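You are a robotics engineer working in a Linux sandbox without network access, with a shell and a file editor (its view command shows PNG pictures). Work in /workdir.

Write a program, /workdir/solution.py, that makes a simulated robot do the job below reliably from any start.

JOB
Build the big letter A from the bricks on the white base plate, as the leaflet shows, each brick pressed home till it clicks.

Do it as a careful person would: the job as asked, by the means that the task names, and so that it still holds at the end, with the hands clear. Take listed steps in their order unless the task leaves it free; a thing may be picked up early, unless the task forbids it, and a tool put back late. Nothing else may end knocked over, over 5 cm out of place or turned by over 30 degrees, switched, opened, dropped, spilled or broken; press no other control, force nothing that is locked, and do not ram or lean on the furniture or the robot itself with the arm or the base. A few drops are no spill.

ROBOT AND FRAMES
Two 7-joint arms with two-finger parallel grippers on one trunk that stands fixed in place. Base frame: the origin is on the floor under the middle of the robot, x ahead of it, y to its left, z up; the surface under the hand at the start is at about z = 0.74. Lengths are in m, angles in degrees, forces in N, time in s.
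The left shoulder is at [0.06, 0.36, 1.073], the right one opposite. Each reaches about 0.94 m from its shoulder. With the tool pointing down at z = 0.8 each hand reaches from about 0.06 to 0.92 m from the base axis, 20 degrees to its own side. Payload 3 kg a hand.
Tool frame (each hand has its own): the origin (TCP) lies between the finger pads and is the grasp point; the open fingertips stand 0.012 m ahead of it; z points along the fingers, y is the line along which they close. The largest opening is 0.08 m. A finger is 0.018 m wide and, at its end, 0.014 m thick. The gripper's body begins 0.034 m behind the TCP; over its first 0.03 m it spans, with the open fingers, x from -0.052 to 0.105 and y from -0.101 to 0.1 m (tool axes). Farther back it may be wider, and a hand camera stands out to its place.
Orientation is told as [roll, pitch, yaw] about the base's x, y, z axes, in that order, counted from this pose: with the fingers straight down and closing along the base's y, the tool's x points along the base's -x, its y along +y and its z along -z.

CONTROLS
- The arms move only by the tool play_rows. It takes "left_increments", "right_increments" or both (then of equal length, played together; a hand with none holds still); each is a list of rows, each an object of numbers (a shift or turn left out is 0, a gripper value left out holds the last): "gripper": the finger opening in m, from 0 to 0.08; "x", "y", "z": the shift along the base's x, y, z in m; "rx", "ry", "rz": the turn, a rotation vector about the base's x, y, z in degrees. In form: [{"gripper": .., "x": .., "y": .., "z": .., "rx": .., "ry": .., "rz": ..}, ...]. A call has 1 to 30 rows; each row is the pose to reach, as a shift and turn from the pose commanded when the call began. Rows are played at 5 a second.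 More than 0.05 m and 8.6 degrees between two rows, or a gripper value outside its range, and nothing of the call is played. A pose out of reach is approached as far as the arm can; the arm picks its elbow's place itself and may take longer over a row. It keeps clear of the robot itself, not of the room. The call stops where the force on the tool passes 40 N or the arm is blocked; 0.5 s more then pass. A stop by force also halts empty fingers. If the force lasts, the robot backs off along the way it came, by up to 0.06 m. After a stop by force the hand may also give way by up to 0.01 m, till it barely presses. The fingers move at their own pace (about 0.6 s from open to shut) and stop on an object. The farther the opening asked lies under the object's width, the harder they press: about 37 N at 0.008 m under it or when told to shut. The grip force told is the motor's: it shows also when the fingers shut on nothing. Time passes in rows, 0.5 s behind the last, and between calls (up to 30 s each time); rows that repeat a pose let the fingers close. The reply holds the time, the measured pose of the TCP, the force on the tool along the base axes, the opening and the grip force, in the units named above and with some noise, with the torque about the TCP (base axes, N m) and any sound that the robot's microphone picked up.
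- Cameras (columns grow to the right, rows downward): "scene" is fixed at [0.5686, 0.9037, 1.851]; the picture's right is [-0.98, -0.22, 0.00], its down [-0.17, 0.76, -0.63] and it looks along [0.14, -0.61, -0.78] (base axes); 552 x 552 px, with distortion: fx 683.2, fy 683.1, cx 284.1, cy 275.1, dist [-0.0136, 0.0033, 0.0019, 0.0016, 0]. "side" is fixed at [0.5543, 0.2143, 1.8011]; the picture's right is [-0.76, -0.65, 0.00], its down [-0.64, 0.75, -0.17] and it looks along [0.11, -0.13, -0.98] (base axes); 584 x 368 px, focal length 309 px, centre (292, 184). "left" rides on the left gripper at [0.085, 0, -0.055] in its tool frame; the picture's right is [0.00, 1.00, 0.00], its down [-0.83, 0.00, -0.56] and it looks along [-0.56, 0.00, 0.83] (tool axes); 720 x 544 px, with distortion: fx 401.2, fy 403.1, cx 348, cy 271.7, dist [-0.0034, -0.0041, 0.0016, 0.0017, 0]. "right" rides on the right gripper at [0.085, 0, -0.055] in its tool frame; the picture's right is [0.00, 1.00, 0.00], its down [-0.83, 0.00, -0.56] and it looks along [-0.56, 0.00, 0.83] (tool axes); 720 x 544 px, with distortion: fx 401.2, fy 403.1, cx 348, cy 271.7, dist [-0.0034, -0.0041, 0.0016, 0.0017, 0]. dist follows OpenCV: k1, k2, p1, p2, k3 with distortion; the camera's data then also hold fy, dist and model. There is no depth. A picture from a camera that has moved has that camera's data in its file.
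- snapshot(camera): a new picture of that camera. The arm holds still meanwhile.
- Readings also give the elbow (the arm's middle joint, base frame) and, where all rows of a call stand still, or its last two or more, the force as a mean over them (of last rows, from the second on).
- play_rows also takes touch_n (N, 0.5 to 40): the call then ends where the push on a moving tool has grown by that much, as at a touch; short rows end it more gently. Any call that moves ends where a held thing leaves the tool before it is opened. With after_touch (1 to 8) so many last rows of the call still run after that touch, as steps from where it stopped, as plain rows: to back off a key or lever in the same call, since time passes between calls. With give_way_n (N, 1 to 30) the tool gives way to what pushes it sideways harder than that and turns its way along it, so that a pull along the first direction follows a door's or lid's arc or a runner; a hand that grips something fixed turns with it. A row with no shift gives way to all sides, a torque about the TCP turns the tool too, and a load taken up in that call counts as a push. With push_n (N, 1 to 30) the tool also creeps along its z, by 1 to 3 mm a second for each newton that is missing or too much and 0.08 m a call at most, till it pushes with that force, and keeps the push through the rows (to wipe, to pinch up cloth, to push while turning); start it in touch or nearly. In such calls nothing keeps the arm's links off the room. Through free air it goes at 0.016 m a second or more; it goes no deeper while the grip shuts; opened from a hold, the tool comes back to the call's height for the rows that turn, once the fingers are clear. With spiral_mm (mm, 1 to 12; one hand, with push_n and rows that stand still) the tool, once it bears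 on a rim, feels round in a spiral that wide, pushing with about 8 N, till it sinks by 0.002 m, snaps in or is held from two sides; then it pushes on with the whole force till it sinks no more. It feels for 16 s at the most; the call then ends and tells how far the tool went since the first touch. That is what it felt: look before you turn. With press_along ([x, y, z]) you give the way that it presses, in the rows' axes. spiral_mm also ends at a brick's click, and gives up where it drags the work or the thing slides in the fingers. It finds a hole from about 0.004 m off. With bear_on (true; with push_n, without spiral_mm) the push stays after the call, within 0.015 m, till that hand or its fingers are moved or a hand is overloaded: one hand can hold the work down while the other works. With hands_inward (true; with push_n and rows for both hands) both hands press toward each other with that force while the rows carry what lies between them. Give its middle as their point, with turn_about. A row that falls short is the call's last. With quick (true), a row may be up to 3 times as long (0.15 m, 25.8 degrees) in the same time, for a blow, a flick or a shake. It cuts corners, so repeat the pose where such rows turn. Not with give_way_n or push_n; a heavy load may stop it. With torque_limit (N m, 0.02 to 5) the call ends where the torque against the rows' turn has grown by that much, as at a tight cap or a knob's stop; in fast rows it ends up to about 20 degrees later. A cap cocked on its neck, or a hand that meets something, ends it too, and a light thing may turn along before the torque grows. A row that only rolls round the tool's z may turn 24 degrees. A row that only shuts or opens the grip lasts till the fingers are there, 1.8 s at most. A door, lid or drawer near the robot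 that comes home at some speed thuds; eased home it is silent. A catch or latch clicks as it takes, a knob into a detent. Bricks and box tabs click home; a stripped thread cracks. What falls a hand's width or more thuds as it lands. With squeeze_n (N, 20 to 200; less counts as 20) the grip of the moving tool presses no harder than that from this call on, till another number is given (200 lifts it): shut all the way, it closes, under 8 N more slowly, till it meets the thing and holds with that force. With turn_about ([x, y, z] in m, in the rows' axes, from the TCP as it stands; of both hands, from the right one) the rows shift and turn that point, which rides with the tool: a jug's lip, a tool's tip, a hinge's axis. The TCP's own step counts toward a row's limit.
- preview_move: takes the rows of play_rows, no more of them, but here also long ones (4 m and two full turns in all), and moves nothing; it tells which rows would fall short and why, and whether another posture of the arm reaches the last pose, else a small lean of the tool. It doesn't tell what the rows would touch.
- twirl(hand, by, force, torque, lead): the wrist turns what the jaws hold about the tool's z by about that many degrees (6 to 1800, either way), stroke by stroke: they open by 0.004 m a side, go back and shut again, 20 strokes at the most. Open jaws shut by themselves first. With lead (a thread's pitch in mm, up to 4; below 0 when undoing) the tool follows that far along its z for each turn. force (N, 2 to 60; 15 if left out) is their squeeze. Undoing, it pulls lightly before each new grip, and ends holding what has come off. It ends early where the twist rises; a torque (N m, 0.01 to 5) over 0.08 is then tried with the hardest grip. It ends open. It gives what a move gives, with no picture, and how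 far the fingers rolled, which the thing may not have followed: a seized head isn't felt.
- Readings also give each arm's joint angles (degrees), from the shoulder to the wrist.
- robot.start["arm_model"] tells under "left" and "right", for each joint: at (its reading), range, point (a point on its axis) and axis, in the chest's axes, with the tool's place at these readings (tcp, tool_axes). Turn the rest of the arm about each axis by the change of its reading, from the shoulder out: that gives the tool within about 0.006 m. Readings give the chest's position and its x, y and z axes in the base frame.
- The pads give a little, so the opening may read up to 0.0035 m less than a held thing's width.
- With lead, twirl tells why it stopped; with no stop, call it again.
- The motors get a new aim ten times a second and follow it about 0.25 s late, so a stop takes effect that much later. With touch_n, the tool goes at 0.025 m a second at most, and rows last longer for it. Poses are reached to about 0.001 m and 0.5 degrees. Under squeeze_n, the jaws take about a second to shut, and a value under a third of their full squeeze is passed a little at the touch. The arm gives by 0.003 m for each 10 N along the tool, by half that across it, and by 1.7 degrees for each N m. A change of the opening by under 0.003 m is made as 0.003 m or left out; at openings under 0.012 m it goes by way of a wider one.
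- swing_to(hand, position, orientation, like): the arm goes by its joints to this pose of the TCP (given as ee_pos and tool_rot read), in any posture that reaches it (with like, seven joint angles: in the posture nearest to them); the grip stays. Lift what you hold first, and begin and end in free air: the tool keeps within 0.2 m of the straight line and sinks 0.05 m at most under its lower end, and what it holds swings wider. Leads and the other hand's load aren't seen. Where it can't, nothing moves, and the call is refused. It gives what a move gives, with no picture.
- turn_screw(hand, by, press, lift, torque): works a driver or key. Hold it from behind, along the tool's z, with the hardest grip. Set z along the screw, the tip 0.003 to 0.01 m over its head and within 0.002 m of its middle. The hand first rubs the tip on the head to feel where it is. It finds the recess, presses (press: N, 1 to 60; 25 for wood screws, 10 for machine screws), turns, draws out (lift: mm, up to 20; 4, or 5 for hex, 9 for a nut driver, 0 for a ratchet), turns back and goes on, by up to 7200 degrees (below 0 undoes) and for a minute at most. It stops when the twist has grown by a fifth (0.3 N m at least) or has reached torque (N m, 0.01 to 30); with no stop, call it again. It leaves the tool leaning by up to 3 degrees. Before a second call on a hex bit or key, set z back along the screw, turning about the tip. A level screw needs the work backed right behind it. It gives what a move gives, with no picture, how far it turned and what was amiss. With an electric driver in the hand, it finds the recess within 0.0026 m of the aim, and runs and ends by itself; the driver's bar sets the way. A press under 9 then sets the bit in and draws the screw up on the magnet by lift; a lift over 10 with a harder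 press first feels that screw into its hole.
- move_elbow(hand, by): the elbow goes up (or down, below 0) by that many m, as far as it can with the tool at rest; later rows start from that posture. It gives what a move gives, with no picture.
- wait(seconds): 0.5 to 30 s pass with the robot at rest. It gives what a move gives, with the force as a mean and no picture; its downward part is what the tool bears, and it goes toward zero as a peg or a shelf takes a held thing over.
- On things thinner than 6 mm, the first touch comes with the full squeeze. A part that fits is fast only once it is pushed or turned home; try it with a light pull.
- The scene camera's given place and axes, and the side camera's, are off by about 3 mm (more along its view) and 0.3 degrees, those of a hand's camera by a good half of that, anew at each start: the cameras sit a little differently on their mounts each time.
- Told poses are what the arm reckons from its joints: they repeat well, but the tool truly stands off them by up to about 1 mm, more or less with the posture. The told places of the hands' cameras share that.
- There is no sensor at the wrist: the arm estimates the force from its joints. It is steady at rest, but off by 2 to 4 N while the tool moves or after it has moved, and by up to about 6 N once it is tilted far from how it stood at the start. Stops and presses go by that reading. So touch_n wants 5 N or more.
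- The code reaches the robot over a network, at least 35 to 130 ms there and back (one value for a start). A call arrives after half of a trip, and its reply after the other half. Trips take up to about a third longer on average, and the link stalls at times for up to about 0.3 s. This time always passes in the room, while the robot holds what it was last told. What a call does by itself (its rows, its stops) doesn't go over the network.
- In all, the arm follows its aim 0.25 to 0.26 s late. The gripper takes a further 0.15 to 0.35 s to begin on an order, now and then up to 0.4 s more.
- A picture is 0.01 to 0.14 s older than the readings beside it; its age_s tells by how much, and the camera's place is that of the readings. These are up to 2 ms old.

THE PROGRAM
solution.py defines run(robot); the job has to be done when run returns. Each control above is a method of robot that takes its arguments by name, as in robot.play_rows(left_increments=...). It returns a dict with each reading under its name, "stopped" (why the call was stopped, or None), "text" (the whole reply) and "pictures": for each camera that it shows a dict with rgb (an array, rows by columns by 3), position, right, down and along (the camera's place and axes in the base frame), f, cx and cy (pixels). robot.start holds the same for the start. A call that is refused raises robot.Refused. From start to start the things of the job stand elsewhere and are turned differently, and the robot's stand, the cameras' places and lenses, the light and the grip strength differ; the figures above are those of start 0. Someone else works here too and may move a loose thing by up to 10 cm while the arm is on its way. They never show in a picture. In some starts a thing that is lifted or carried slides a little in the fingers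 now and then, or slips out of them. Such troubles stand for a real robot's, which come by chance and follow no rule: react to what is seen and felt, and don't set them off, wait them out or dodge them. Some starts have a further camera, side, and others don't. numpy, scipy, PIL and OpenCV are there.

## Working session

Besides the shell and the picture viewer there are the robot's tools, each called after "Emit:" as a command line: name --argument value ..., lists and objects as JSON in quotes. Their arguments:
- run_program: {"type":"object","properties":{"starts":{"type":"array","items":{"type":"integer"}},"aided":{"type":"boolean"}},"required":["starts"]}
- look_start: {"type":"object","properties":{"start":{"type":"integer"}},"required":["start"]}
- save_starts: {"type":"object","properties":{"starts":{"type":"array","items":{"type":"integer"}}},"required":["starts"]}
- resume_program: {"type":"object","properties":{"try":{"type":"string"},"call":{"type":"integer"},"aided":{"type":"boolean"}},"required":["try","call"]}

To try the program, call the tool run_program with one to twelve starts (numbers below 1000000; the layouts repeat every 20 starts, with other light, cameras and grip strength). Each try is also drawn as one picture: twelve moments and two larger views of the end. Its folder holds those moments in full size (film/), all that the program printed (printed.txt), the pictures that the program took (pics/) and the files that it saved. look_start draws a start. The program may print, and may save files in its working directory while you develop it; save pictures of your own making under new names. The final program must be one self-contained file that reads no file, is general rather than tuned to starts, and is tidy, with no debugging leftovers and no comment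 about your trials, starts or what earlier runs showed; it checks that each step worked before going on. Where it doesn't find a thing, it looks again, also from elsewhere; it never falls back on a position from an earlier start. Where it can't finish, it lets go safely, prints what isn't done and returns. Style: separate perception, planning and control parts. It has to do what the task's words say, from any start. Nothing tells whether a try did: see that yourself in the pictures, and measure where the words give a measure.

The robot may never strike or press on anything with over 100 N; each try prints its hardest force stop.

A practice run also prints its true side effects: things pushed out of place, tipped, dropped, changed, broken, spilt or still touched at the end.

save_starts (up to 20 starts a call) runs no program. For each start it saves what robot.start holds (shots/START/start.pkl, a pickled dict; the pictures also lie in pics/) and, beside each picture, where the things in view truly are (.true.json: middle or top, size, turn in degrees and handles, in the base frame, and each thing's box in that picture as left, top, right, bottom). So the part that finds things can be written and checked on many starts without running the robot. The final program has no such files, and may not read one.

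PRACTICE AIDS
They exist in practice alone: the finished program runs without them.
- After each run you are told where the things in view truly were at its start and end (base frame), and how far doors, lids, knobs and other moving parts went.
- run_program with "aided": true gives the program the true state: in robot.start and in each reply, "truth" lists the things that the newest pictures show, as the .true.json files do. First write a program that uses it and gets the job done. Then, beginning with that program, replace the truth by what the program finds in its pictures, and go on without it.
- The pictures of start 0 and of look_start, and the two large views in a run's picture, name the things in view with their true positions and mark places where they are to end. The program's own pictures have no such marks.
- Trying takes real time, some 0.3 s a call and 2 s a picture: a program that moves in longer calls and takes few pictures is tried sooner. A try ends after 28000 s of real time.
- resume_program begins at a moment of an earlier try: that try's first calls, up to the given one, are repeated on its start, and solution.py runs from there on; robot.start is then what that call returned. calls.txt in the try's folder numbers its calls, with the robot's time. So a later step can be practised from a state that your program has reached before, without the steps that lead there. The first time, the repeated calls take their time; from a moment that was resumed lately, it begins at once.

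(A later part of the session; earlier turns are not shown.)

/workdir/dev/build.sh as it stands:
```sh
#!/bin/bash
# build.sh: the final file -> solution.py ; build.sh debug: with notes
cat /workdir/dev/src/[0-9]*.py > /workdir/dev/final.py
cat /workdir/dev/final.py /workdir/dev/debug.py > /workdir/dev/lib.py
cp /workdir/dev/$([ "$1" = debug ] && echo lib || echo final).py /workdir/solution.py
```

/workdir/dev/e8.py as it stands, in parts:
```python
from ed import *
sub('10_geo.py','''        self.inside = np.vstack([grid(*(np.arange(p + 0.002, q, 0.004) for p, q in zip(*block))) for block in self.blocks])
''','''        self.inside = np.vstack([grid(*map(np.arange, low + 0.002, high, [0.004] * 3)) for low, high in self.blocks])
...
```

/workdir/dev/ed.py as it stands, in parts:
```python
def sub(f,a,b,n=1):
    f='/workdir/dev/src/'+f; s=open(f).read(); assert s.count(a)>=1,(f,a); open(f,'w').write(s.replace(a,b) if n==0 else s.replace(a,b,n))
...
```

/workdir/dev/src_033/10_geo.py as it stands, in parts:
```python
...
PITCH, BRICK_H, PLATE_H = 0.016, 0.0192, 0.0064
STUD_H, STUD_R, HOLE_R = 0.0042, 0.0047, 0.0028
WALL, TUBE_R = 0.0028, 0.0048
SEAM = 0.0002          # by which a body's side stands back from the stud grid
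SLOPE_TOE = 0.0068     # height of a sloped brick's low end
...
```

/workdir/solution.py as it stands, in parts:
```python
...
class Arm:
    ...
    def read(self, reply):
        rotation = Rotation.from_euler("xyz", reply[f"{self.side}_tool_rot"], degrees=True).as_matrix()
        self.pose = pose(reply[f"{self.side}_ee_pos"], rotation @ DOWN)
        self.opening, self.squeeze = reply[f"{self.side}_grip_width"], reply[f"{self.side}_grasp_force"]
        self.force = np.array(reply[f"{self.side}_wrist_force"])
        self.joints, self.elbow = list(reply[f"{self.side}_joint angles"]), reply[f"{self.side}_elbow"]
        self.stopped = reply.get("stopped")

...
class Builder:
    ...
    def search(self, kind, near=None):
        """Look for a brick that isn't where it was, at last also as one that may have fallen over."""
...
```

```bash
cd /workdir/runs; for r in 037_*; do echo == $r; grep -E "CAUGHT|MISSED|SETBACK|STOP|SLID|NOT " $r/notes.txt | cut -c1-140; done; cd /workdir/dev; bash build.sh; cd ..; python - <<'EOF'
import ast,re,collections
s=open('solution.py').read(); t=ast.parse(s)
names=collections.Counter(re.findall(r'[A-Za-z_]\w*',s))
defs=[n.name for n in ast.walk(t) if isinstance(n,(ast.FunctionDef,ast.ClassDef))]
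tops=[x.id for n in t.body if isinstance(n,ast.Assign) for tg in n.targets for x in ast.walk(tg) if isinstance(x,ast.Name)]
imps=[(a.asname or a.name).split('.')[0] for n in t.body if isinstance(n,(ast.Import,ast.ImportFrom)) for a in n.names]
print('unused',[n for n in defs+tops+imps if names[n]<2])
attrs={n.attr for n in ast.walk(t) if isinstance(n,ast.Attribute) and isinstance(n.ctx,ast.Store)}
loads={n.attr for n in ast.walk(t) if isinstance(n,ast.Attribute) and isinstance(n.ctx,ast.Load)}
print('attrs never read',attrs-loads)
for f in ast.walk(t):
    if isinstance(f,ast.FunctionDef):
        st={n.id for n in ast.walk(f) if isinstance(n,ast.Name) and isinstance(n.ctx,ast.Store)}|{a.arg for a in f.args.args}
        ld={n.id for n in ast.walk(f) if isinstance(n,ast.Name) and isinstance(n.ctx,ast.Load)}
        if st-ld-{'_','self'}: print(f.name,st-ld-{'_','self'})
print('long',[i for i,l in enumerate(s.split('\n'),1) if len(l)>120], len(s.split('\n')))
print([l for l in s.split('\n') if re.search(r'open\(|pickle|truth|debug|trial|\bruns?\b|TODO|imwrite|sleep',l)])
EOF
cat dev/src/20_view.py
```

```text
== 037_start111
[61]     CAUGHT
[208]     MISSED/FREE
[242]     MISSED/FREE
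[256]     CAUGHT
[458]     CAUGHT
== 037_start112
[138]     MISSED/FREE
[244]     CAUGHT
[259]     STOP ['play', 'press', 'press_on_top'] stopped in row 4 (left hand): the force on the tool passed its limit at 40 N (the readings 
[292]     CAUGHT
[317]     SLID 1.6 [ 0.3 -0.2  1.5] [-0.  -0.1 -0. ]
[398]     CAUGHT
[438]     SLID 1.5 [-0.2  0.1  0.7] [-0.2  2.8 -0.5]
unused ['run', 'WALL']
attrs never read set()
edges {'T', 'view'}
long [] 1766
['    x runs along its length; a sloped brick has its studs at -x and falls towards +x."""', 'def run(robot):']

# ============================================================ perception: pictures and edge models

# Each brick colour's range of hues, and the least saturation at its two ends, once white is white.
COLOURS = {"pink": ((-55, -12), (0.15, 0.15)), "red": ((-12, 8), (0.18, 0.25)), "orange": ((8, 27), (0.22, 0.48)),
           "yellow": ((30, 48), (0.55, 0.52)), "green": ((105, 170), (0.12, 0.12)), "blue": ((205, 250), (0.2, 0.2))}
GAMMA = 2.0     # blur mixes amounts of light, so edges are located in the pixel values raised to this power


class View:
    """One picture of a hand's camera. mount: the camera's true pose in the tool's frame."""

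    def __init__(self, picture, mount=CAMERA_MOUNT, white=np.ones(3)):
        u, _, vt = np.linalg.svd(np.array([picture[k] for k in ("right", "down", "along")], float).T)
        self.tool = pose(picture["position"], u @ vt) @ inverse(CAMERA_MOUNT)
        self.pose = self.tool @ mount
        self.eye = self.pose[:3, 3]
        self.f = np.array([picture["f"], picture.get("fy", picture["f"])], float)
        self.c = np.array([picture["cx"], picture["cy"]], float)
        self.dist = np.array(picture.get("dist", np.zeros(5)), float)
        self.rgb = cv2.GaussianBlur(np.asarray(picture["rgb"], np.float32), (0, 0), 0.7)
        self.light = cv2.GaussianBlur(np.asarray(picture["rgb"], np.float32) ** GAMMA, (0, 0), 0.7)
        self.size = np.array(self.rgb.shape[1::-1])
        hsv = cv2.cvtColor(cv2.GaussianBlur(self.rgb, (0, 0), 0.8) / white.astype(np.float32), cv2.COLOR_RGB2HSV)
        self.hue, self.saturation = (hsv[..., 0] + 70) % 360 - 70, hsv[..., 1]
        self.masks = {colour: (self.hue >= hues[0]) & (self.hue < hues[1])
                      & (self.saturation > np.interp(self.hue, hues, least))
                      for colour, (hues, least) in COLOURS.items()}
        self.coloured = np.any(list(self.masks.values()), 0)
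        self.blockers = []      # boxes that hide what lies behind them

    def project(self, points):
        p = (np.asarray(points, float) - self.eye) @ self.pose[:3, :3]
        x, y = np.moveaxis(np.clip(p[..., :2] / np.maximum(p[..., 2:], 1e-4), -2, 2), -1, 0)
        k1, k2, p1, p2, k3 = self.dist
        r2 = x * x + y * y
        radial = 1 + r2 * (k1 + r2 * (k2 + r2 * k3))
        return np.stack([x * radial + 2 * p1 * x * y + p2 * (r2 + 2 * x * x),
                         y * radial + p1 * (r2 + 2 * y * y) + 2 * p2 * x * y], -1) * self.f + self.c

    def through(self, points, z):
        """Where the lines of sight to these points pass the height z."""
        rays = unit(points - self.eye)
        return self.eye + rays * (z - self.eye[2]) / np.minimum(rays[..., 2:], -0.2)

    def on_level(self, pixels, z):
        """The points at height z that pixels show, to within the lens's slight distortion."""
        xy = (pixels - self.c) / self.f
        return self.through(apply(self.pose, np.concatenate([xy, np.ones_like(xy[..., :1])], -1)), z)

    def pixel_size(self, point):
        return np.linalg.norm(point - self.eye) / self.f[0]

    def shows(self, points, margin=3):
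        """Which points are in the picture and not behind a blocker."""
        pixels = self.project(points)
        seen = np.all((pixels >= margin) & (pixels <= self.size - 1 - margin), -1)
        for T, low, high in self.blockers:
            back = inverse(T)
            seen[seen] = ~behind_boxes(apply(back, points[seen]), apply(back, self.eye), [low], [high])
        return seen

    def silhouette(self, bodies, margin=0):
        """The mask of the pixels that convex bodies cover, each given by its corners."""
        mask = np.zeros(self.hue.shape, np.uint8)
        for corners in bodies:
            cv2.fillConvexPoly(mask, cv2.convexHull(np.round(self.project(corners)).astype(np.int32)), 1)
        return cv2.dilate(mask, np.ones((2 * margin + 1,) * 2, np.uint8)) > 0

    def hidden(self):
        return self.silhouette([corners_of(box) for box in self.blockers])

    def without(self, boxes):
        """The same picture with further blockers."""
        other = copy.copy(self)
        other.blockers = self.blockers + list(boxes)
        return other


def sample(image, pixels):
    """The image's values at a two-dimensional array of pixels; 0 outside it."""
    return cv2.remap(image, pixels.astype(np.float32), None, cv2.INTER_LINEAR)


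def behind_boxes(points, eye, lows, highs):
    """Which points have one of the axis-parallel boxes between them and the eye."""
    way = eye - points
    way = np.where(np.abs(way) < 1e-9, 1e-9, way)[..., None, :]
    a, b = (np.asarray(lows) - points[..., None, :]) / way, (np.asarray(highs) - points[..., None, :]) / way
    enter, leave = np.minimum(a, b).max(-1), np.maximum(a, b).min(-1)
    return np.any((leave > np.maximum(enter, 0)) & (enter < 1), -1)


Edges = namedtuple("Edges", "points tangents kinds parts")


def line_points(a, b, step, kind):
    n = max(2, int(np.linalg.norm(b - a) / step))
    return a + (np.arange(n)[:, None] + 0.5) / n * (b - a), np.tile(unit(b - a), (n, 1)), kind


def hole_points(centres, radius, step, way):
    n = int(np.clip(2 * np.pi * radius / step, 8, 16))
    c, s = np.cos(np.arange(n) * 2 * np.pi / n), np.sin(np.arange(n) * 2 * np.pi / n)
    return ((centres[:, None] + radius * np.c_[c, s, 0 * c]).reshape(-1, 3),
            np.tile(way * np.c_[-s, c, 0 * c], (len(centres), 1)), HOLE)


class Assembly:
    """The edge model of shapes that are joined square to each other; the first one gives its frame."""

    def __init__(self, shape, bricks=()):
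        self.parts = [(shape, np.eye(4))] + [(brick.shape, brick.pose) for brick in bricks]
        self.pivot = shape.centre

    def edges(self, view, T):
        """Points on the edges that a view shows of it at the pose T."""
        eye = apply(inverse(T), view.eye)
        found, solids = [], []
        for index, (shape, place) in enumerate(self.parts):
            local_eye = apply(inverse(place), eye)
            step = 4 * view.pixel_size(apply(T @ place, shape.centre))
            pieces = [hole_points(shape.studs[unit(local_eye - shape.studs)[:, 2] > 0.25], HOLE_R, step, 1),
                      hole_points(shape.tubes[unit(local_eye - shape.tubes)[:, 2] < -0.25], TUBE_R, step, -1)]
            for a, b, *normals in shape.edges:
                facing = [n @ unit(local_eye - a) > 0.03 for n in normals]
                if any(facing):
                    pieces.append(line_points(a, b, step, CREASE if all(facing) else OUTLINE))
            found += [(apply(place, p), t @ place[:3, :3].T, np.full(len(p), kind), np.full(len(p), index))
                      for p, t, kind in pieces]
            solids += [apply(place, block) for block in shape.blocks]
        points, tangents, kinds, owners = (np.concatenate(column) for column in zip(*found))
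        keep = view.shows(apply(T, points))
        keep[keep] = ~behind_boxes(points[keep], eye, np.min(solids, 1) + 3e-4, np.max(solids, 1) - 3e-4)
        studs = np.vstack([apply(place, shape.studs) for shape, place in self.parts])
        body = keep & (kinds != HOLE)
        keep[body] = ~behind_boxes(points[body], eye, studs - (STUD_R, STUD_R, STUD_H), studs + (STUD_R, STUD_R, 0))
        return Edges(points[keep], tangents[keep], kinds[keep], owners[keep])


class Pads:
    """The edge model of the wide open fingers' black pads, in the tool's frame."""
    pivot = CAMERA_MOUNT[:3, 3]
    BORDERS = np.array([[(7.75, 50.1, 10.4), (7.75, 43.0, 10.4)], [(7.75, 50.1, -6.1), (7.75, 50.1, 10.4)],
                        [(-7.8, 47.9, -6.1), (7.75, 47.9, -6.1)], [(-7.8, 43.0, -6.1), (-7.8, 47.9, -6.1)]]) / 1000

    def edges(self, view, T):
        lines = np.vstack([self.BORDERS, self.BORDERS[:, ::-1] * (1, -1, 1)])
        points = np.vstack([np.linspace(a, b, 16)[2:-2] for a, b in lines])
        tangents = np.repeat(unit(lines[:, 1] - lines[:, 0]), 12, 0)
        return Edges(points, tangents, np.full(len(points), HOLE), np.zeros(len(points), int))


class Border:
    """The edge model of a rectangle (half its sides, and its height) without its corners: a tray's rim, the leaflet."""
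    pivot = np.zeros(3)

    def __init__(self, size):
        corners = size * [(1, 1, 1), (-1, 1, 1), (-1, -1, 1), (1, -1, 1)]
        self.points = np.vstack([np.linspace(a, b, 40)[3:-3] for a, b in zip(corners, np.roll(corners, -1, 0))])
        self.tangents = np.repeat(unit(np.roll(corners, -1, 0) - corners), 34, 0)

    def edges(self, view, T):
        keep = view.shows(apply(T, self.points))
        return Edges(self.points[keep], self.tangents[keep], np.full(keep.sum(), OUTLINE), np.flatnonzero(keep) // 34)


def trace(view, T, edges):
    """The model points' pixels, and the edges' directions and normals there."""
    pixels = view.project(apply(T, edges.points))
    along = unit(view.project(apply(T, edges.points + 1e-4 * edges.tangents)) - pixels + 1e-12)
    return pixels, along, np.c_[-along[:, 1], along[:, 0]]


def contrast(step, is_hole):
    return np.where(is_hole, step.sum(-1) / 3 ** 0.5, np.linalg.norm(step, axis=-1))


def best_guess(view, model, T, guesses, blur):
    """Of poses near T, the one that lays the model's edges on the most contrast."""
    edges = model.edges(view, T)
    if len(edges.points) < 12:
        return T
    edges = Edges(*(column[::1 + len(column) // 500] for column in edges))
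    normals = trace(view, T, edges)[2]
    image = cv2.GaussianBlur(np.log(view.rgb + 15), (0, 0), blur / 2)
    pixels = view.project(np.array([apply(guess, edges.points) for guess in guesses]))
    steps = sample(image, pixels + blur * normals) - sample(image, pixels - blur * normals)
    return guesses[np.argmax(np.tanh(contrast(steps, edges.kinds == HOLE) / 0.35).mean(1))]


def find_edges(view, T, edges, reach):
    """For each model point: its pixel, its normal there, how far along that the picture's edge lies,
    and how sure that edge is."""
    pixels, along, normals = trace(view, T, edges)
    steps = np.arange(-reach - 1, reach + 1.01, 0.5)
    lines = pixels[:, None] + steps[:, None] * normals[:, None]
    light = sum(sample(view.light, np.clip(lines + k * along[:, None], 0, view.size - 1)) for k in (-1, 0, 1)) / 3
    level = np.maximum(np.mean(light ** (1 / GAMMA), (1, 2)), 10)
    strength = contrast(light[:, 2:] - light[:, :-2], (edges.kinds == HOLE)[:, None])
    strength /= GAMMA * level[:, None] ** (GAMMA - 1)
    left, here, right = strength[:, :-2], strength[:, 1:-1], strength[:, 2:]
    steps = steps[2:-2]
    peaks = np.where((here >= left) & (here > right), np.sqrt(np.maximum(here, 0)), 0)
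    best = np.argmax(peaks * np.exp(-0.5 * (steps / (0.8 * reach)) ** 2), 1)
    rows = np.arange(len(best))
    left, here, right = left[rows, best], here[rows, best], right[rows, best]
    offsets = steps[best] + 0.25 * np.clip((right - left) / np.maximum(2 * here - left - right, 1e-6), -1, 1)
    brightness = np.clip(level / 100, 0.15, 1)
    return pixels, normals, offsets, np.clip((peaks[rows, best] ** 2 / brightness ** 0.5 - 2.0) / 8.0, 0, 1)


class Fit(namedtuple("Fit", "pose edges hit")):
    """A model's pose, its points in view, and which of them lie on an edge of the picture."""

    def share(self, chosen=True, unseen=0.0):
        """The share of the chosen points that hit; `unseen` if too few of them are in view."""
        hits = self.hit[np.broadcast_to(chosen, self.hit.shape)]
        return hits.mean() if len(hits) >= 16 else unseen


def refine(view, model, T, slack, reaches=(5, 4, 3, 2, 2, 2)):
    """Fit a model's edges to a picture, from the pose T on. slack: how far T may be off
    (three shifts, three turns about the base's axes). reaches: how many pixels each round searches."""
    scale = np.r_[[1e-3] * 3, [1.0] * 3]
    prior = 1 / np.r_[np.asarray(slack) / scale, 0.02 if isinstance(model, Pads) else 0.5] ** 2
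    start, change = T, np.zeros(7)      # the last number is by how many pixels the holes look wider
    for i, reach in enumerate(reaches):
        if i % 3 == 0:
            edges = model.edges(view, T)
        if len(edges.points) < 12:
            return Fit(T, edges, np.zeros(len(edges.points), bool))
        pixels, normals, offsets, sure = find_edges(view, T, edges, reach)
        moves = [view.project(apply(nudged(T, d / 100, model.pivot), edges.points)) - pixels for d in np.diag(scale)]
        J = np.c_[100 * np.sum(moves * normals, -1).T, edges.kinds == HOLE]
        offsets = offsets - J[:, 6] * change[6]
        step = np.zeros(7)
        for width in (0.5 * reach, 0.35 * reach, 0.25 * reach):
            weights = sure / (1 + ((offsets - J @ step) / width) ** 2) ** 2
            step = np.linalg.solve(J.T * weights @ J + np.diag(prior), J.T @ (weights * offsets) - prior * change)
        change += step
        T = nudged(start, change[:6] * scale, model.pivot)
    return Fit(T, edges, (np.abs(offsets - J @ step) < 0.9) & (sure > 0.2))
```

```bash
cd /workdir/dev; python - <<'EOF'
from ed import *
sub('10_geo.py','''STUD_H, STUD_R, HOLE_R = 0.0042, 0.0047, 0.0028
WALL, TUBE_R = 0.0028, 0.0048
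''','''STUD_H, STUD_R, HOLE_R, TUBE_R = 0.0042, 0.0047, 0.0028, 0.0048
''')
EOF
bash build.sh; cd ..; python -c "import solution"; grep -c "" solution.py; grep -n "practice" solution.py; md5sum solution.py; cp -r dev/src dev/src_038
```

```text
1764
cad62c8c0977ed152079d13ce9859275  solution.py
```

Emit:
run_program --starts '[113,115,116,117,118,119,120,121,122,123]'

```text
start 113: the program ran to its end; ended at 511 s after 440 calls; force stops 1, the hardest at 40 N; side effects: none; picture: runs/038_start113/film.png
truly, at the start (base frame, m): white base plate middle [0.495, -0.062, 0.745], turned 153.0 degrees; blue two-by-three brick middle [0.501, -0.39, 0.757], turned -146.0 degrees; blue two-by-three brick middle [0.391, -0.296, 0.757], turned -76.0 degrees; orange two-by-three brick middle [0.527, -0.457, 0.757], turned 111.0 degrees; orange two-by-three brick middle [0.407, 0.314, 0.757], turned -103.0 degrees; red two-by-three brick middle [0.402, -0.377, 0.757], turned -84.0 degrees; red two-by-three brick middle [0.475, -0.285, 0.757], turned -76.0 degrees; green two-by-three brick middle [0.464, 0.139, 0.757], turned -93.0 degrees; green two-by-three brick middle [0.394, 0.233, 0.757], turned -94.0 degrees; yellow two-by-ten brick middle [0.565, 0.239, 0.757], turned -99.0 degrees; blue two-by-three brick middle [0.455, 0.223, 0.757], turned 36.0 degrees; blue two-by-three brick middle [0.49, 0.301, 0.757], turned -96.0 degrees; orange two-by-three brick middle [0.579, -0.437, 0.757], turned -89.0 degrees; orange two-by-three brick middle [0.412, -0.459, 0.757], turned -82.0 degrees; pink two-by-six brick middle [0.562, -0.308, 0.757], turned -86.0 degrees; pink two-by-two sloped brick middle [0.381, 0.152, 0.757], turned -94.0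 degrees
truly, at the end (base frame, m): white base plate middle [0.495, -0.065, 0.745], turned 153.0 degrees; blue two-by-three brick middle [0.559, -0.098, 0.758], turned 153.0 degrees; blue two-by-three brick middle [0.431, -0.032, 0.758], turned -27.0 degrees; orange two-by-three brick middle [0.531, -0.083, 0.873], turned 153.0 degrees; orange two-by-three brick middle [0.431, -0.032, 0.777], turned -27.0 degrees; red two-by-three brick middle [0.545, -0.091, 0.796], turned -27.0 degrees; red two-by-three brick middle [0.445, -0.039, 0.797], turned -27.0 degrees; green two-by-three brick middle [0.545, -0.09, 0.816], turned -27.0 degrees; green two-by-three brick middle [0.445, -0.039, 0.816], turned -27.0 degrees; yellow two-by-ten brick middle [0.495, -0.065, 0.835], turned -27.0 degrees; blue two-by-three brick middle [0.531, -0.083, 0.854], turned -27.0 degrees; blue two-by-three brick middle [0.459, -0.047, 0.854], turned -27.0 degrees; orange two-by-three brick middle [0.559, -0.098, 0.777], turned -27.0 degrees; orange two-by-three brick middle [0.459, -0.047, 0.873], turned -27.0 degrees; pink two-by-six brick middle [0.495, -0.065, 0.893], turned -27.0 degrees; pink two-by-two sloped brick middle [0.481, -0.057, 0.912], turned 153.0 degrees
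The letter A is built.

start 115: the program ran to its end; ended at 739 s after 682 calls; force stops 1, the hardest at 40 N; side effects: none; picture: runs/038_start115/film.png
truly, at the start (base frame, m): white base plate middle [0.569, -0.073, 0.745], turned 177.0 degrees; blue two-by-three brick middle [0.58, -0.332, 0.757], turned -70.0 degrees; blue two-by-three brick middle [0.485, -0.23, 0.757], turned -91.0 degrees; orange two-by-three brick middle [0.524, -0.407, 0.757], turned -175.0 degrees; orange two-by-three brick middle [0.44, 0.369, 0.757], turned -96.0 degrees; red two-by-three brick middle [0.474, -0.312, 0.757], turned -99.0 degrees; red two-by-three brick middle [0.568, -0.242, 0.757], turned -91.0 degrees; green two-by-three brick middle [0.518, 0.202, 0.757], turned -87.0 degrees; green two-by-three brick middle [0.437, 0.287, 0.757], turned -87.0 degrees; yellow two-by-ten brick middle [0.606, 0.312, 0.757], turned -93.0 degrees; blue two-by-three brick middle [0.521, 0.283, 0.757], turned -92.0 degrees; blue two-by-three brick middle [0.524, 0.365, 0.757], turned -90.0 degrees; orange two-by-three brick middle [0.63, -0.415, 0.757], turned -104.0 degrees; orange two-by-three brick middle [0.463, -0.393, 0.757], turned -97.0 degrees; pink two-by-six brick middle [0.647, -0.286, 0.757], turned -101.0 degrees; pink two-by-two sloped brick middle [0.434, 0.205, 0.757], turned -87.0 degrees
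truly, at the end (base frame, m): white base plate middle [0.571, -0.07, 0.745], turned 175.0 degrees; blue two-by-three brick middle [0.5, -0.064, 0.758], turned -5.0 degrees; blue two-by-three brick middle [0.643, -0.076, 0.758], turned 175.0 degrees; orange two-by-three brick middle [0.532, -0.067, 0.873], turned 175.0 degrees; orange two-by-three brick middle [0.643, -0.076, 0.777], turned -5.0 degrees; red two-by-three brick middle [0.516, -0.065, 0.796], turned 175.0 degrees; red two-by-three brick middle [0.627, -0.075, 0.796], turned 175.0 degrees; green two-by-three brick middle [0.516, -0.065, 0.816], turned -5.0 degrees; green two-by-three brick middle [0.627, -0.075, 0.816], turned -5.0 degrees; yellow two-by-ten brick middle [0.571, -0.07, 0.835], turned -5.0 degrees; blue two-by-three brick middle [0.611, -0.073, 0.854], turned -5.0 degrees; blue two-by-three brick middle [0.532, -0.067, 0.854], turned 175.0 degrees; orange two-by-three brick middle [0.5, -0.064, 0.777], turned -5.0 degrees; orange two-by-three brick middle [0.611, -0.073, 0.873], turned 175.0 degrees; pink two-by-six brick middle [0.571, -0.07, 0.893], turned 175.0 degrees; pink two-by-two sloped brick middle [0.587, -0.071, 0.912], turned -4.0 degrees
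Setback: the fingers met something over the orange 2x3 brick.
Setback: the orange 2x3 brick doesn't find its studs.
The letter A is built.

start 116: the program ran to its end; ended at 539 s after 446 calls; force stops 0; side effects: none; picture: runs/038_start116/film.png
truly, at the start (base frame, m): white base plate middle [0.707, -0.098, 0.745], turned 145.0 degrees; blue two-by-three brick middle [0.609, -0.366, 0.757], turned 95.0 degrees; blue two-by-three brick middle [0.537, -0.305, 0.757], turned -77.0 degrees; orange two-by-three brick middle [0.65, -0.441, 0.757], turned 48.0 degrees; orange two-by-three brick middle [0.6, 0.324, 0.757], turned -115.0 degrees; red two-by-three brick middle [0.546, -0.386, 0.757], turned -84.0 degrees; red two-by-three brick middle [0.62, -0.295, 0.757], turned -77.0 degrees; green two-by-three brick middle [0.62, 0.141, 0.757], turned -105.0 degrees; green two-by-three brick middle [0.57, 0.248, 0.757], turned -106.0 degrees; yellow two-by-ten brick middle [0.739, 0.218, 0.757], turned -111.0 degrees; blue two-by-three brick middle [0.649, 0.218, 0.757], turned -111.0 degrees; blue two-by-three brick middle [0.678, 0.294, 0.757], turned -108.0 degrees; orange two-by-three brick middle [0.722, -0.449, 0.757], turned -90.0 degrees; orange two-by-three brick middle [0.555, -0.468, 0.757], turned -83.0 degrees; pink two-by-six brick middle [0.707, -0.32, 0.757], turned -87.0 degrees; pink two-by-two sloped brick middle [0.541, 0.171, 0.757], turned -106.0 degrees
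truly, at the end (base frame, m): white base plate middle [0.705, -0.1, 0.745], turned 145.0 degrees; blue two-by-three brick middle [0.763, -0.142, 0.758], turned 145.0 degrees; blue two-by-three brick middle [0.738, -0.123, 0.854], turned -35.0 degrees; orange two-by-three brick middle [0.738, -0.123, 0.873], turned -35.0 degrees; orange two-by-three brick middle [0.672, -0.077, 0.873], turned -35.0 degrees; red two-by-three brick middle [0.75, -0.133, 0.796], turned -35.0 degrees; red two-by-three brick middle [0.659, -0.068, 0.796], turned -35.0 degrees; green two-by-three brick middle [0.75, -0.133, 0.816], turned -35.0 degrees; green two-by-three brick middle [0.659, -0.068, 0.816], turned -35.0 degrees; yellow two-by-ten brick middle [0.692, -0.091, 0.835], turned -35.0 degrees; blue two-by-three brick middle [0.672, -0.077, 0.854], turned -35.0 degrees; blue two-by-three brick middle [0.646, -0.059, 0.758], turned -35.0 degrees; orange two-by-three brick middle [0.646, -0.059, 0.777], turned -35.0 degrees; orange two-by-three brick middle [0.763, -0.142, 0.777], turned -35.0 degrees; pink two-by-six brick middle [0.705, -0.1, 0.893], turned -35.0 degrees; pink two-by-two sloped brick middle [0.692, -0.091, 0.912], turned 145.0 degrees
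The letter A is built.

start 117: the program ran to its end; ended at 636 s after 527 calls; force stops 1, the hardest at 40 N; side effects: none; picture: runs/038_start117/film.png
truly, at the start (base frame, m): white base plate middle [0.591, -0.166, 0.745], turned -157.0 degrees; blue two-by-three brick middle [0.558, -0.427, 0.757], turned -103.0 degrees; blue two-by-three brick middle [0.483, -0.337, 0.757], turned -89.0 degrees; orange two-by-three brick middle [0.549, -0.509, 0.757], turned -94.0 degrees; orange two-by-three brick middle [0.503, 0.244, 0.757], turned -100.0 degrees; red two-by-three brick middle [0.474, -0.418, 0.757], turned -97.0 degrees; red two-by-three brick middle [0.567, -0.346, 0.757], turned -90.0 degrees; green two-by-three brick middle [0.57, 0.072, 0.757], turned -90.0 degrees; green two-by-three brick middle [0.495, 0.163, 0.757], turned -91.0 degrees; yellow two-by-ten brick middle [0.665, 0.177, 0.757], turned -96.0 degrees; blue two-by-three brick middle [0.554, 0.164, 0.757], turned 92.0 degrees; blue two-by-three brick middle [0.586, 0.236, 0.757], turned -93.0 degrees; orange two-by-three brick middle [0.632, -0.518, 0.757], turned -102.0 degrees; orange two-by-three brick middle [0.465, -0.5, 0.757], turned -96.0 degrees; pink two-by-six brick middle [0.647, -0.389, 0.757], turned -99.0 degrees; pink two-by-two sloped brick middle [0.486, 0.081, 0.757], turned -91.0 degrees
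truly, at the end (base frame, m): white base plate middle [0.592, -0.161, 0.745], turned -157.0 degrees; blue two-by-three brick middle [0.658, -0.132, 0.758], turned -157.0 degrees; blue two-by-three brick middle [0.526, -0.189, 0.758], turned -157.0 degrees; orange two-by-three brick middle [0.556, -0.176, 0.873], turned -157.0 degrees; orange two-by-three brick middle [0.629, -0.145, 0.873], turned -157.0 degrees; red two-by-three brick middle [0.644, -0.139, 0.796], turned -157.0 degrees; red two-by-three brick middle [0.541, -0.183, 0.796], turned -157.0 degrees; green two-by-three brick middle [0.541, -0.183, 0.816], turned -157.0 degrees; green two-by-three brick middle [0.644, -0.139, 0.816], turned -157.0 degrees; yellow two-by-ten brick middle [0.592, -0.161, 0.835], turned -157.0 degrees; blue two-by-three brick middle [0.556, -0.177, 0.854], turned 23.0 degrees; blue two-by-three brick middle [0.629, -0.145, 0.854], turned -157.0 degrees; orange two-by-three brick middle [0.526, -0.189, 0.777], turned -157.0 degrees; orange two-by-three brick middle [0.658, -0.132, 0.777], turned -157.0 degrees; pink two-by-six brick middle [0.592, -0.161, 0.893], turned -157.0 degrees; pink two-by-two sloped brick middle [0.607, -0.154, 0.912], turned 23.0 degrees
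The letter A is built.

start 118: the program ran to its end; ended at 527 s after 444 calls; force stops 0; side effects: none; picture: runs/038_start118/film.png
truly, at the start (base frame, m): white base plate middle [0.695, 0.031, 0.745], turned 21.0 degrees; blue two-by-three brick middle [0.611, -0.282, 0.757], turned -98.0 degrees; blue two-by-three brick middle [0.53, -0.197, 0.757], turned -85.0 degrees; orange two-by-three brick middle [0.637, -0.352, 0.757], turned 70.0 degrees; orange two-by-three brick middle [0.561, 0.385, 0.757], turned -86.0 degrees; red two-by-three brick middle [0.527, -0.279, 0.757], turned -93.0 degrees; red two-by-three brick middle [0.614, -0.2, 0.757], turned -85.0 degrees; green two-by-three brick middle [0.666, 0.234, 0.757], turned -77.0 degrees; green two-by-three brick middle [0.572, 0.304, 0.757], turned -78.0 degrees; yellow two-by-ten brick middle [0.734, 0.358, 0.757], turned -83.0 degrees; blue two-by-three brick middle [0.66, 0.297, 0.757], turned 95.0 degrees; blue two-by-three brick middle [0.644, 0.396, 0.757], turned -80.0 degrees; orange two-by-three brick middle [0.692, -0.367, 0.757], turned -98.0 degrees; orange two-by-three brick middle [0.524, -0.361, 0.757], turned -91.0 degrees; pink two-by-six brick middle [0.696, -0.237, 0.757], turned -95.0 degrees; pink two-by-two sloped brick middle [0.583, 0.223, 0.757], turned -77.0 degrees
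truly, at the end (base frame, m): white base plate middle [0.694, 0.029, 0.745], turned 21.0 degrees; blue two-by-three brick middle [0.656, 0.015, 0.854], turned -159.0 degrees; blue two-by-three brick middle [0.731, 0.043, 0.854], turned -159.0 degrees; orange two-by-three brick middle [0.656, 0.015, 0.873], turned 21.0 degrees; orange two-by-three brick middle [0.626, 0.003, 0.777], turned -159.0 degrees; red two-by-three brick middle [0.746, 0.049, 0.796], turned -159.0 degrees; red two-by-three brick middle [0.641, 0.009, 0.796], turned -159.0 degrees; green two-by-three brick middle [0.746, 0.049, 0.816], turned -159.0 degrees; green two-by-three brick middle [0.641, 0.009, 0.816], turned 21.0 degrees; yellow two-by-ten brick middle [0.694, 0.029, 0.835], turned -159.0 degrees; blue two-by-three brick middle [0.626, 0.003, 0.758], turned 21.0 degrees; blue two-by-three brick middle [0.761, 0.054, 0.758], turned 21.0 degrees; orange two-by-three brick middle [0.731, 0.043, 0.873], turned -159.0 degrees; orange two-by-three brick middle [0.761, 0.054, 0.777], turned -159.0 degrees; pink two-by-six brick middle [0.694, 0.029, 0.893], turned -159.0 degrees; pink two-by-two sloped brick middle [0.679, 0.023, 0.912], turned -159.0 degrees
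The letter A is built.

start 119: the program ran to its end; ended at 532 s after 437 calls; force stops 0; side effects: none; picture: runs/038_start119/film.png
truly, at the start (base frame, m): white base plate middle [0.719, -0.007, 0.745], turned 10.0 degrees; blue two-by-three brick middle [0.669, -0.275, 0.757], turned 178.0 degrees; blue two-by-three brick middle [0.607, -0.176, 0.757], turned -92.0 degrees; orange two-by-three brick middle [0.635, -0.347, 0.757], turned 5.0 degrees; orange two-by-three brick middle [0.592, 0.405, 0.757], turned -99.0 degrees; red two-by-three brick middle [0.594, -0.257, 0.757], turned -100.0 degrees; red two-by-three brick middle [0.69, -0.189, 0.757], turned -93.0 degrees; green two-by-three brick middle [0.662, 0.234, 0.757], turned -89.0 degrees; green two-by-three brick middle [0.585, 0.323, 0.757], turned -90.0 degrees; yellow two-by-ten brick middle [0.755, 0.341, 0.757], turned -95.0 degrees; blue two-by-three brick middle [0.653, 0.322, 0.757], turned -12.0 degrees; blue two-by-three brick middle [0.676, 0.398, 0.757], turned -93.0 degrees; orange two-by-three brick middle [0.746, -0.365, 0.757], turned -105.0 degrees; orange two-by-three brick middle [0.581, -0.338, 0.757], turned -98.0 degrees; pink two-by-six brick middle [0.767, -0.236, 0.757], turned -102.0 degrees; pink two-by-two sloped brick middle [0.578, 0.242, 0.757], turned -90.0 degrees
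truly, at the end (base frame, m): white base plate middle [0.72, -0.008, 0.745], turned 10.0 degrees; blue two-by-three brick middle [0.79, 0.005, 0.758], turned -170.0 degrees; blue two-by-three brick middle [0.649, -0.021, 0.758], turned -170.0 degrees; orange two-by-three brick middle [0.79, 0.005, 0.777], turned 10.0 degrees; orange two-by-three brick middle [0.759, -0.001, 0.873], turned 11.0 degrees; red two-by-three brick middle [0.775, 0.002, 0.796], turned -170.0 degrees; red two-by-three brick middle [0.665, -0.018, 0.796], turned -170.0 degrees; green two-by-three brick middle [0.775, 0.002, 0.816], turned 10.0 degrees; green two-by-three brick middle [0.665, -0.018, 0.816], turned -169.0 degrees; yellow two-by-ten brick middle [0.72, -0.008, 0.835], turned -170.0 degrees; blue two-by-three brick middle [0.68, -0.015, 0.854], turned 10.0 degrees; blue two-by-three brick middle [0.759, 0.0, 0.854], turned 10.0 degrees; orange two-by-three brick middle [0.649, -0.021, 0.777], turned -170.0 degrees; orange two-by-three brick middle [0.68, -0.015, 0.873], turned -170.0 degrees; pink two-by-six brick middle [0.72, -0.008, 0.892], turned -169.0 degrees; pink two-by-two sloped brick middle [0.704, -0.011, 0.912], turned -170.0 degrees
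The letter A is built.

start 120: the program ran to its end; ended at 579 s after 470 calls; force stops 0; side effects: none; picture: runs/038_start120/film.png
truly, at the start (base frame, m): white base plate middle [0.741, 0.083, 0.745], turned 36.0 degrees; blue two-by-three brick middle [0.707, -0.214, 0.757], turned -108.0 degrees; blue two-by-three brick middle [0.641, -0.117, 0.757], turned -95.0 degrees; orange two-by-three brick middle [0.709, -0.314, 0.757], turned -117.0 degrees; orange two-by-three brick middle [0.582, 0.445, 0.757], turned -90.0 degrees; red two-by-three brick middle [0.625, -0.197, 0.757], turned -103.0 degrees; red two-by-three brick middle [0.724, -0.134, 0.757], turned -95.0 degrees; green two-by-three brick middle [0.676, 0.287, 0.757], turned -81.0 degrees; green two-by-three brick middle [0.587, 0.363, 0.757], turned -82.0 degrees; yellow two-by-ten brick middle [0.753, 0.406, 0.757], turned -87.0 degrees; blue two-by-three brick middle [0.671, 0.369, 0.757], turned -86.0 degrees; blue two-by-three brick middle [0.666, 0.451, 0.757], turned -84.0 degrees; orange two-by-three brick middle [0.773, -0.311, 0.757], turned -108.0 degrees; orange two-by-three brick middle [0.608, -0.277, 0.757], turned -101.0 degrees; pink two-by-six brick middle [0.799, -0.184, 0.757], turned -105.0 degrees; pink two-by-two sloped brick middle [0.592, 0.282, 0.757], turned -81.0 degrees
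truly, at the end (base frame, m): white base plate middle [0.741, 0.085, 0.745], turned 35.0 degrees; blue two-by-three brick middle [0.774, 0.108, 0.854], turned -145.0 degrees; blue two-by-three brick middle [0.8, 0.126, 0.758], turned 35.0 degrees; orange two-by-three brick middle [0.8, 0.126, 0.777], turned -145.0 degrees; orange two-by-three brick middle [0.682, 0.043, 0.777], turned -145.0 degrees; red two-by-three brick middle [0.695, 0.053, 0.796], turned -145.0 degrees; red two-by-three brick middle [0.787, 0.117, 0.796], turned 35.0 degrees; green two-by-three brick middle [0.787, 0.117, 0.816], turned -145.0 degrees; green two-by-three brick middle [0.695, 0.052, 0.816], turned -145.0 degrees; yellow two-by-ten brick middle [0.741, 0.085, 0.835], turned -145.0 degrees; blue two-by-three brick middle [0.682, 0.043, 0.758], turned -145.0 degrees; blue two-by-three brick middle [0.708, 0.062, 0.854], turned -145.0 degrees; orange two-by-three brick middle [0.774, 0.108, 0.873], turned -145.0 degrees; orange two-by-three brick middle [0.708, 0.062, 0.873], turned -145.0 degrees; pink two-by-six brick middle [0.741, 0.084, 0.892], turned -145.0 degrees; pink two-by-two sloped brick middle [0.728, 0.075, 0.912], turned -145.0 degrees
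The letter A is built.

start 121: the program ran to its end; ended at 579 s after 481 calls; force stops 0; side effects: none; picture: runs/038_start121/film.png
truly, at the start (base frame, m): white base plate middle [0.658, 0.075, 0.745], turned -151.0 degrees; blue two-by-three brick middle [0.572, -0.203, 0.757], turned -15.0 degrees; blue two-by-three brick middle [0.475, -0.146, 0.757], turned -78.0 degrees; orange two-by-three brick middle [0.573, -0.302, 0.757], turned -83.0 degrees; orange two-by-three brick middle [0.494, 0.432, 0.757], turned -73.0 degrees; red two-by-three brick middle [0.482, -0.227, 0.757], turned -86.0 degrees; red two-by-three brick middle [0.559, -0.139, 0.757], turned -78.0 degrees; green two-by-three brick middle [0.63, 0.308, 0.757], turned -64.0 degrees; green two-by-three brick middle [0.523, 0.355, 0.757], turned -64.0 degrees; yellow two-by-ten brick middle [0.668, 0.444, 0.757], turned -70.0 degrees; blue two-by-three brick middle [0.587, 0.386, 0.757], turned -96.0 degrees; blue two-by-three brick middle [0.572, 0.461, 0.757], turned -67.0 degrees; orange two-by-three brick middle [0.656, -0.295, 0.757], turned -91.0 degrees; orange two-by-three brick middle [0.489, -0.309, 0.757], turned -84.0 degrees; pink two-by-six brick middle [0.645, -0.165, 0.757], turned -88.0 degrees; pink two-by-two sloped brick middle [0.552, 0.278, 0.757], turned -64.0 degrees
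truly, at the end (base frame, m): white base plate middle [0.66, 0.075, 0.745], turned -151.0 degrees; blue two-by-three brick middle [0.597, 0.04, 0.758], turned 29.0 degrees; blue two-by-three brick middle [0.695, 0.094, 0.854], turned -151.0 degrees; orange two-by-three brick middle [0.625, 0.055, 0.873], turned -151.0 degrees; orange two-by-three brick middle [0.597, 0.04, 0.777], turned -151.0 degrees; red two-by-three brick middle [0.709, 0.102, 0.796], turned -151.0 degrees; red two-by-three brick middle [0.611, 0.048, 0.797], turned -151.0 degrees; green two-by-three brick middle [0.709, 0.102, 0.816], turned -151.0 degrees; green two-by-three brick middle [0.611, 0.048, 0.816], turned -151.0 degrees; yellow two-by-ten brick middle [0.66, 0.075, 0.835], turned 29.0 degrees; blue two-by-three brick middle [0.625, 0.055, 0.854], turned -151.0 degrees; blue two-by-three brick middle [0.723, 0.11, 0.758], turned -151.0 degrees; orange two-by-three brick middle [0.695, 0.094, 0.873], turned -151.0 degrees; orange two-by-three brick middle [0.723, 0.11, 0.777], turned -151.0 degrees; pink two-by-six brick middle [0.66, 0.074, 0.893], turned -151.0 degrees; pink two-by-two sloped brick middle [0.647, 0.067, 0.912], turned -151.0 degrees
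The letter A is built.

start 122: the program ran to its end; ended at 505 s after 421 calls; force stops 1, the hardest at 40 N; side effects: none; picture: runs/038_start122/film.png
truly, at the start (base frame, m): white base plate middle [0.612, -0.015, 0.745], turned 160.0 degrees; blue two-by-three brick middle [0.514, -0.295, 0.757], turned -11.0 degrees; blue two-by-three brick middle [0.445, -0.192, 0.757], turned -84.0 degrees; orange two-by-three brick middle [0.547, -0.355, 0.757], turned 131.0 degrees; orange two-by-three brick middle [0.476, 0.436, 0.757], turned -101.0 degrees; red two-by-three brick middle [0.443, -0.274, 0.757], turned -92.0 degrees; red two-by-three brick middle [0.529, -0.194, 0.757], turned -85.0 degrees; green two-by-three brick middle [0.537, 0.262, 0.757], turned -92.0 degrees; green two-by-three brick middle [0.465, 0.354, 0.757], turned -93.0 degrees; yellow two-by-ten brick middle [0.635, 0.364, 0.757], turned -98.0 degrees; blue two-by-three brick middle [0.563, 0.368, 0.757], turned 173.0 degrees; blue two-by-three brick middle [0.559, 0.424, 0.757], turned -95.0 degrees; orange two-by-three brick middle [0.609, -0.36, 0.757], turned -97.0 degrees; orange two-by-three brick middle [0.441, -0.356, 0.757], turned -91.0 degrees; pink two-by-six brick middle [0.612, -0.23, 0.757], turned -94.0 degrees; pink two-by-two sloped brick middle [0.454, 0.273, 0.757], turned -92.0 degrees
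truly, at the end (base frame, m): white base plate middle [0.614, -0.018, 0.745], turned 159.0 degrees; blue two-by-three brick middle [0.681, -0.043, 0.758], turned -21.0 degrees; blue two-by-three brick middle [0.546, 0.008, 0.758], turned -21.0 degrees; orange two-by-three brick middle [0.681, -0.043, 0.777], turned 159.0 degrees; orange two-by-three brick middle [0.576, -0.003, 0.873], turned -20.0 degrees; red two-by-three brick middle [0.561, 0.002, 0.796], turned -21.0 degrees; red two-by-three brick middle [0.666, -0.037, 0.796], turned -20.0 degrees; green two-by-three brick middle [0.561, 0.002, 0.816], turned -21.0 degrees; green two-by-three brick middle [0.666, -0.037, 0.816], turned -20.0 degrees; yellow two-by-ten brick middle [0.614, -0.017, 0.835], turned -21.0 degrees; blue two-by-three brick middle [0.576, -0.003, 0.854], turned 159.0 degrees; blue two-by-three brick middle [0.651, -0.031, 0.854], turned -21.0 degrees; orange two-by-three brick middle [0.546, 0.008, 0.777], turned -21.0 degrees; orange two-by-three brick middle [0.651, -0.031, 0.873], turned -21.0 degrees; pink two-by-six brick middle [0.614, -0.017, 0.893], turned -21.0 degrees; pink two-by-two sloped brick middle [0.629, -0.023, 0.912], turned -21.0 degrees
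The letter A is built.

start 123: the program ran to its end; ended at 508 s after 436 calls; force stops 0; side effects: none; picture: runs/038_start123/film.png
truly, at the start (base frame, m): white base plate middle [0.606, -0.004, 0.745], turned -26.0 degrees; blue two-by-three brick middle [0.497, -0.267, 0.757], turned -117.0 degrees; blue two-by-three brick middle [0.456, -0.183, 0.757], turned -93.0 degrees; orange two-by-three brick middle [0.493, -0.349, 0.757], turned 103.0 degrees; orange two-by-three brick middle [0.461, 0.41, 0.757], turned -87.0 degrees; red two-by-three brick middle [0.442, -0.263, 0.757], turned -101.0 degrees; red two-by-three brick middle [0.539, -0.197, 0.757], turned -93.0 degrees; green two-by-three brick middle [0.564, 0.257, 0.757], turned -78.0 degrees; green two-by-three brick middle [0.471, 0.328, 0.757], turned -78.0 degrees; yellow two-by-ten brick middle [0.634, 0.38, 0.757], turned -84.0 degrees; blue two-by-three brick middle [0.538, 0.344, 0.757], turned -175.0 degrees; blue two-by-three brick middle [0.544, 0.419, 0.757], turned -81.0 degrees; orange two-by-three brick middle [0.594, -0.373, 0.757], turned -106.0 degrees; orange two-by-three brick middle [0.428, -0.344, 0.757], turned -99.0 degrees; pink two-by-six brick middle [0.616, -0.245, 0.757], turned -103.0 degrees; pink two-by-two sloped brick middle [0.48, 0.247, 0.757], turned -78.0 degrees
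truly, at the end (base frame, m): white base plate middle [0.605, -0.007, 0.745], turned -26.0 degrees; blue two-by-three brick middle [0.641, -0.025, 0.854], turned -26.0 degrees; blue two-by-three brick middle [0.569, 0.01, 0.854], turned -26.0 degrees; orange two-by-three brick middle [0.641, -0.025, 0.873], turned 154.0 degrees; orange two-by-three brick middle [0.67, -0.039, 0.777], turned -26.0 degrees; red two-by-three brick middle [0.555, 0.017, 0.796], turned -26.0 degrees; red two-by-three brick middle [0.655, -0.032, 0.796], turned -26.0 degrees; green two-by-three brick middle [0.555, 0.017, 0.816], turned -26.0 degrees; green two-by-three brick middle [0.655, -0.032, 0.816], turned -26.0 degrees; yellow two-by-ten brick middle [0.605, -0.007, 0.835], turned -26.0 degrees; blue two-by-three brick middle [0.67, -0.039, 0.758], turned 154.0 degrees; blue two-by-three brick middle [0.54, 0.024, 0.758], turned -26.0 degrees; orange two-by-three brick middle [0.569, 0.01, 0.873], turned -26.0 degrees; orange two-by-three brick middle [0.54, 0.024, 0.777], turned -26.0 degrees; pink two-by-six brick middle [0.605, -0.007, 0.893], turned -26.0 degrees; pink two-by-two sloped brick middle [0.619, -0.014, 0.912], turned -26.0 degrees
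The letter A is built.
```

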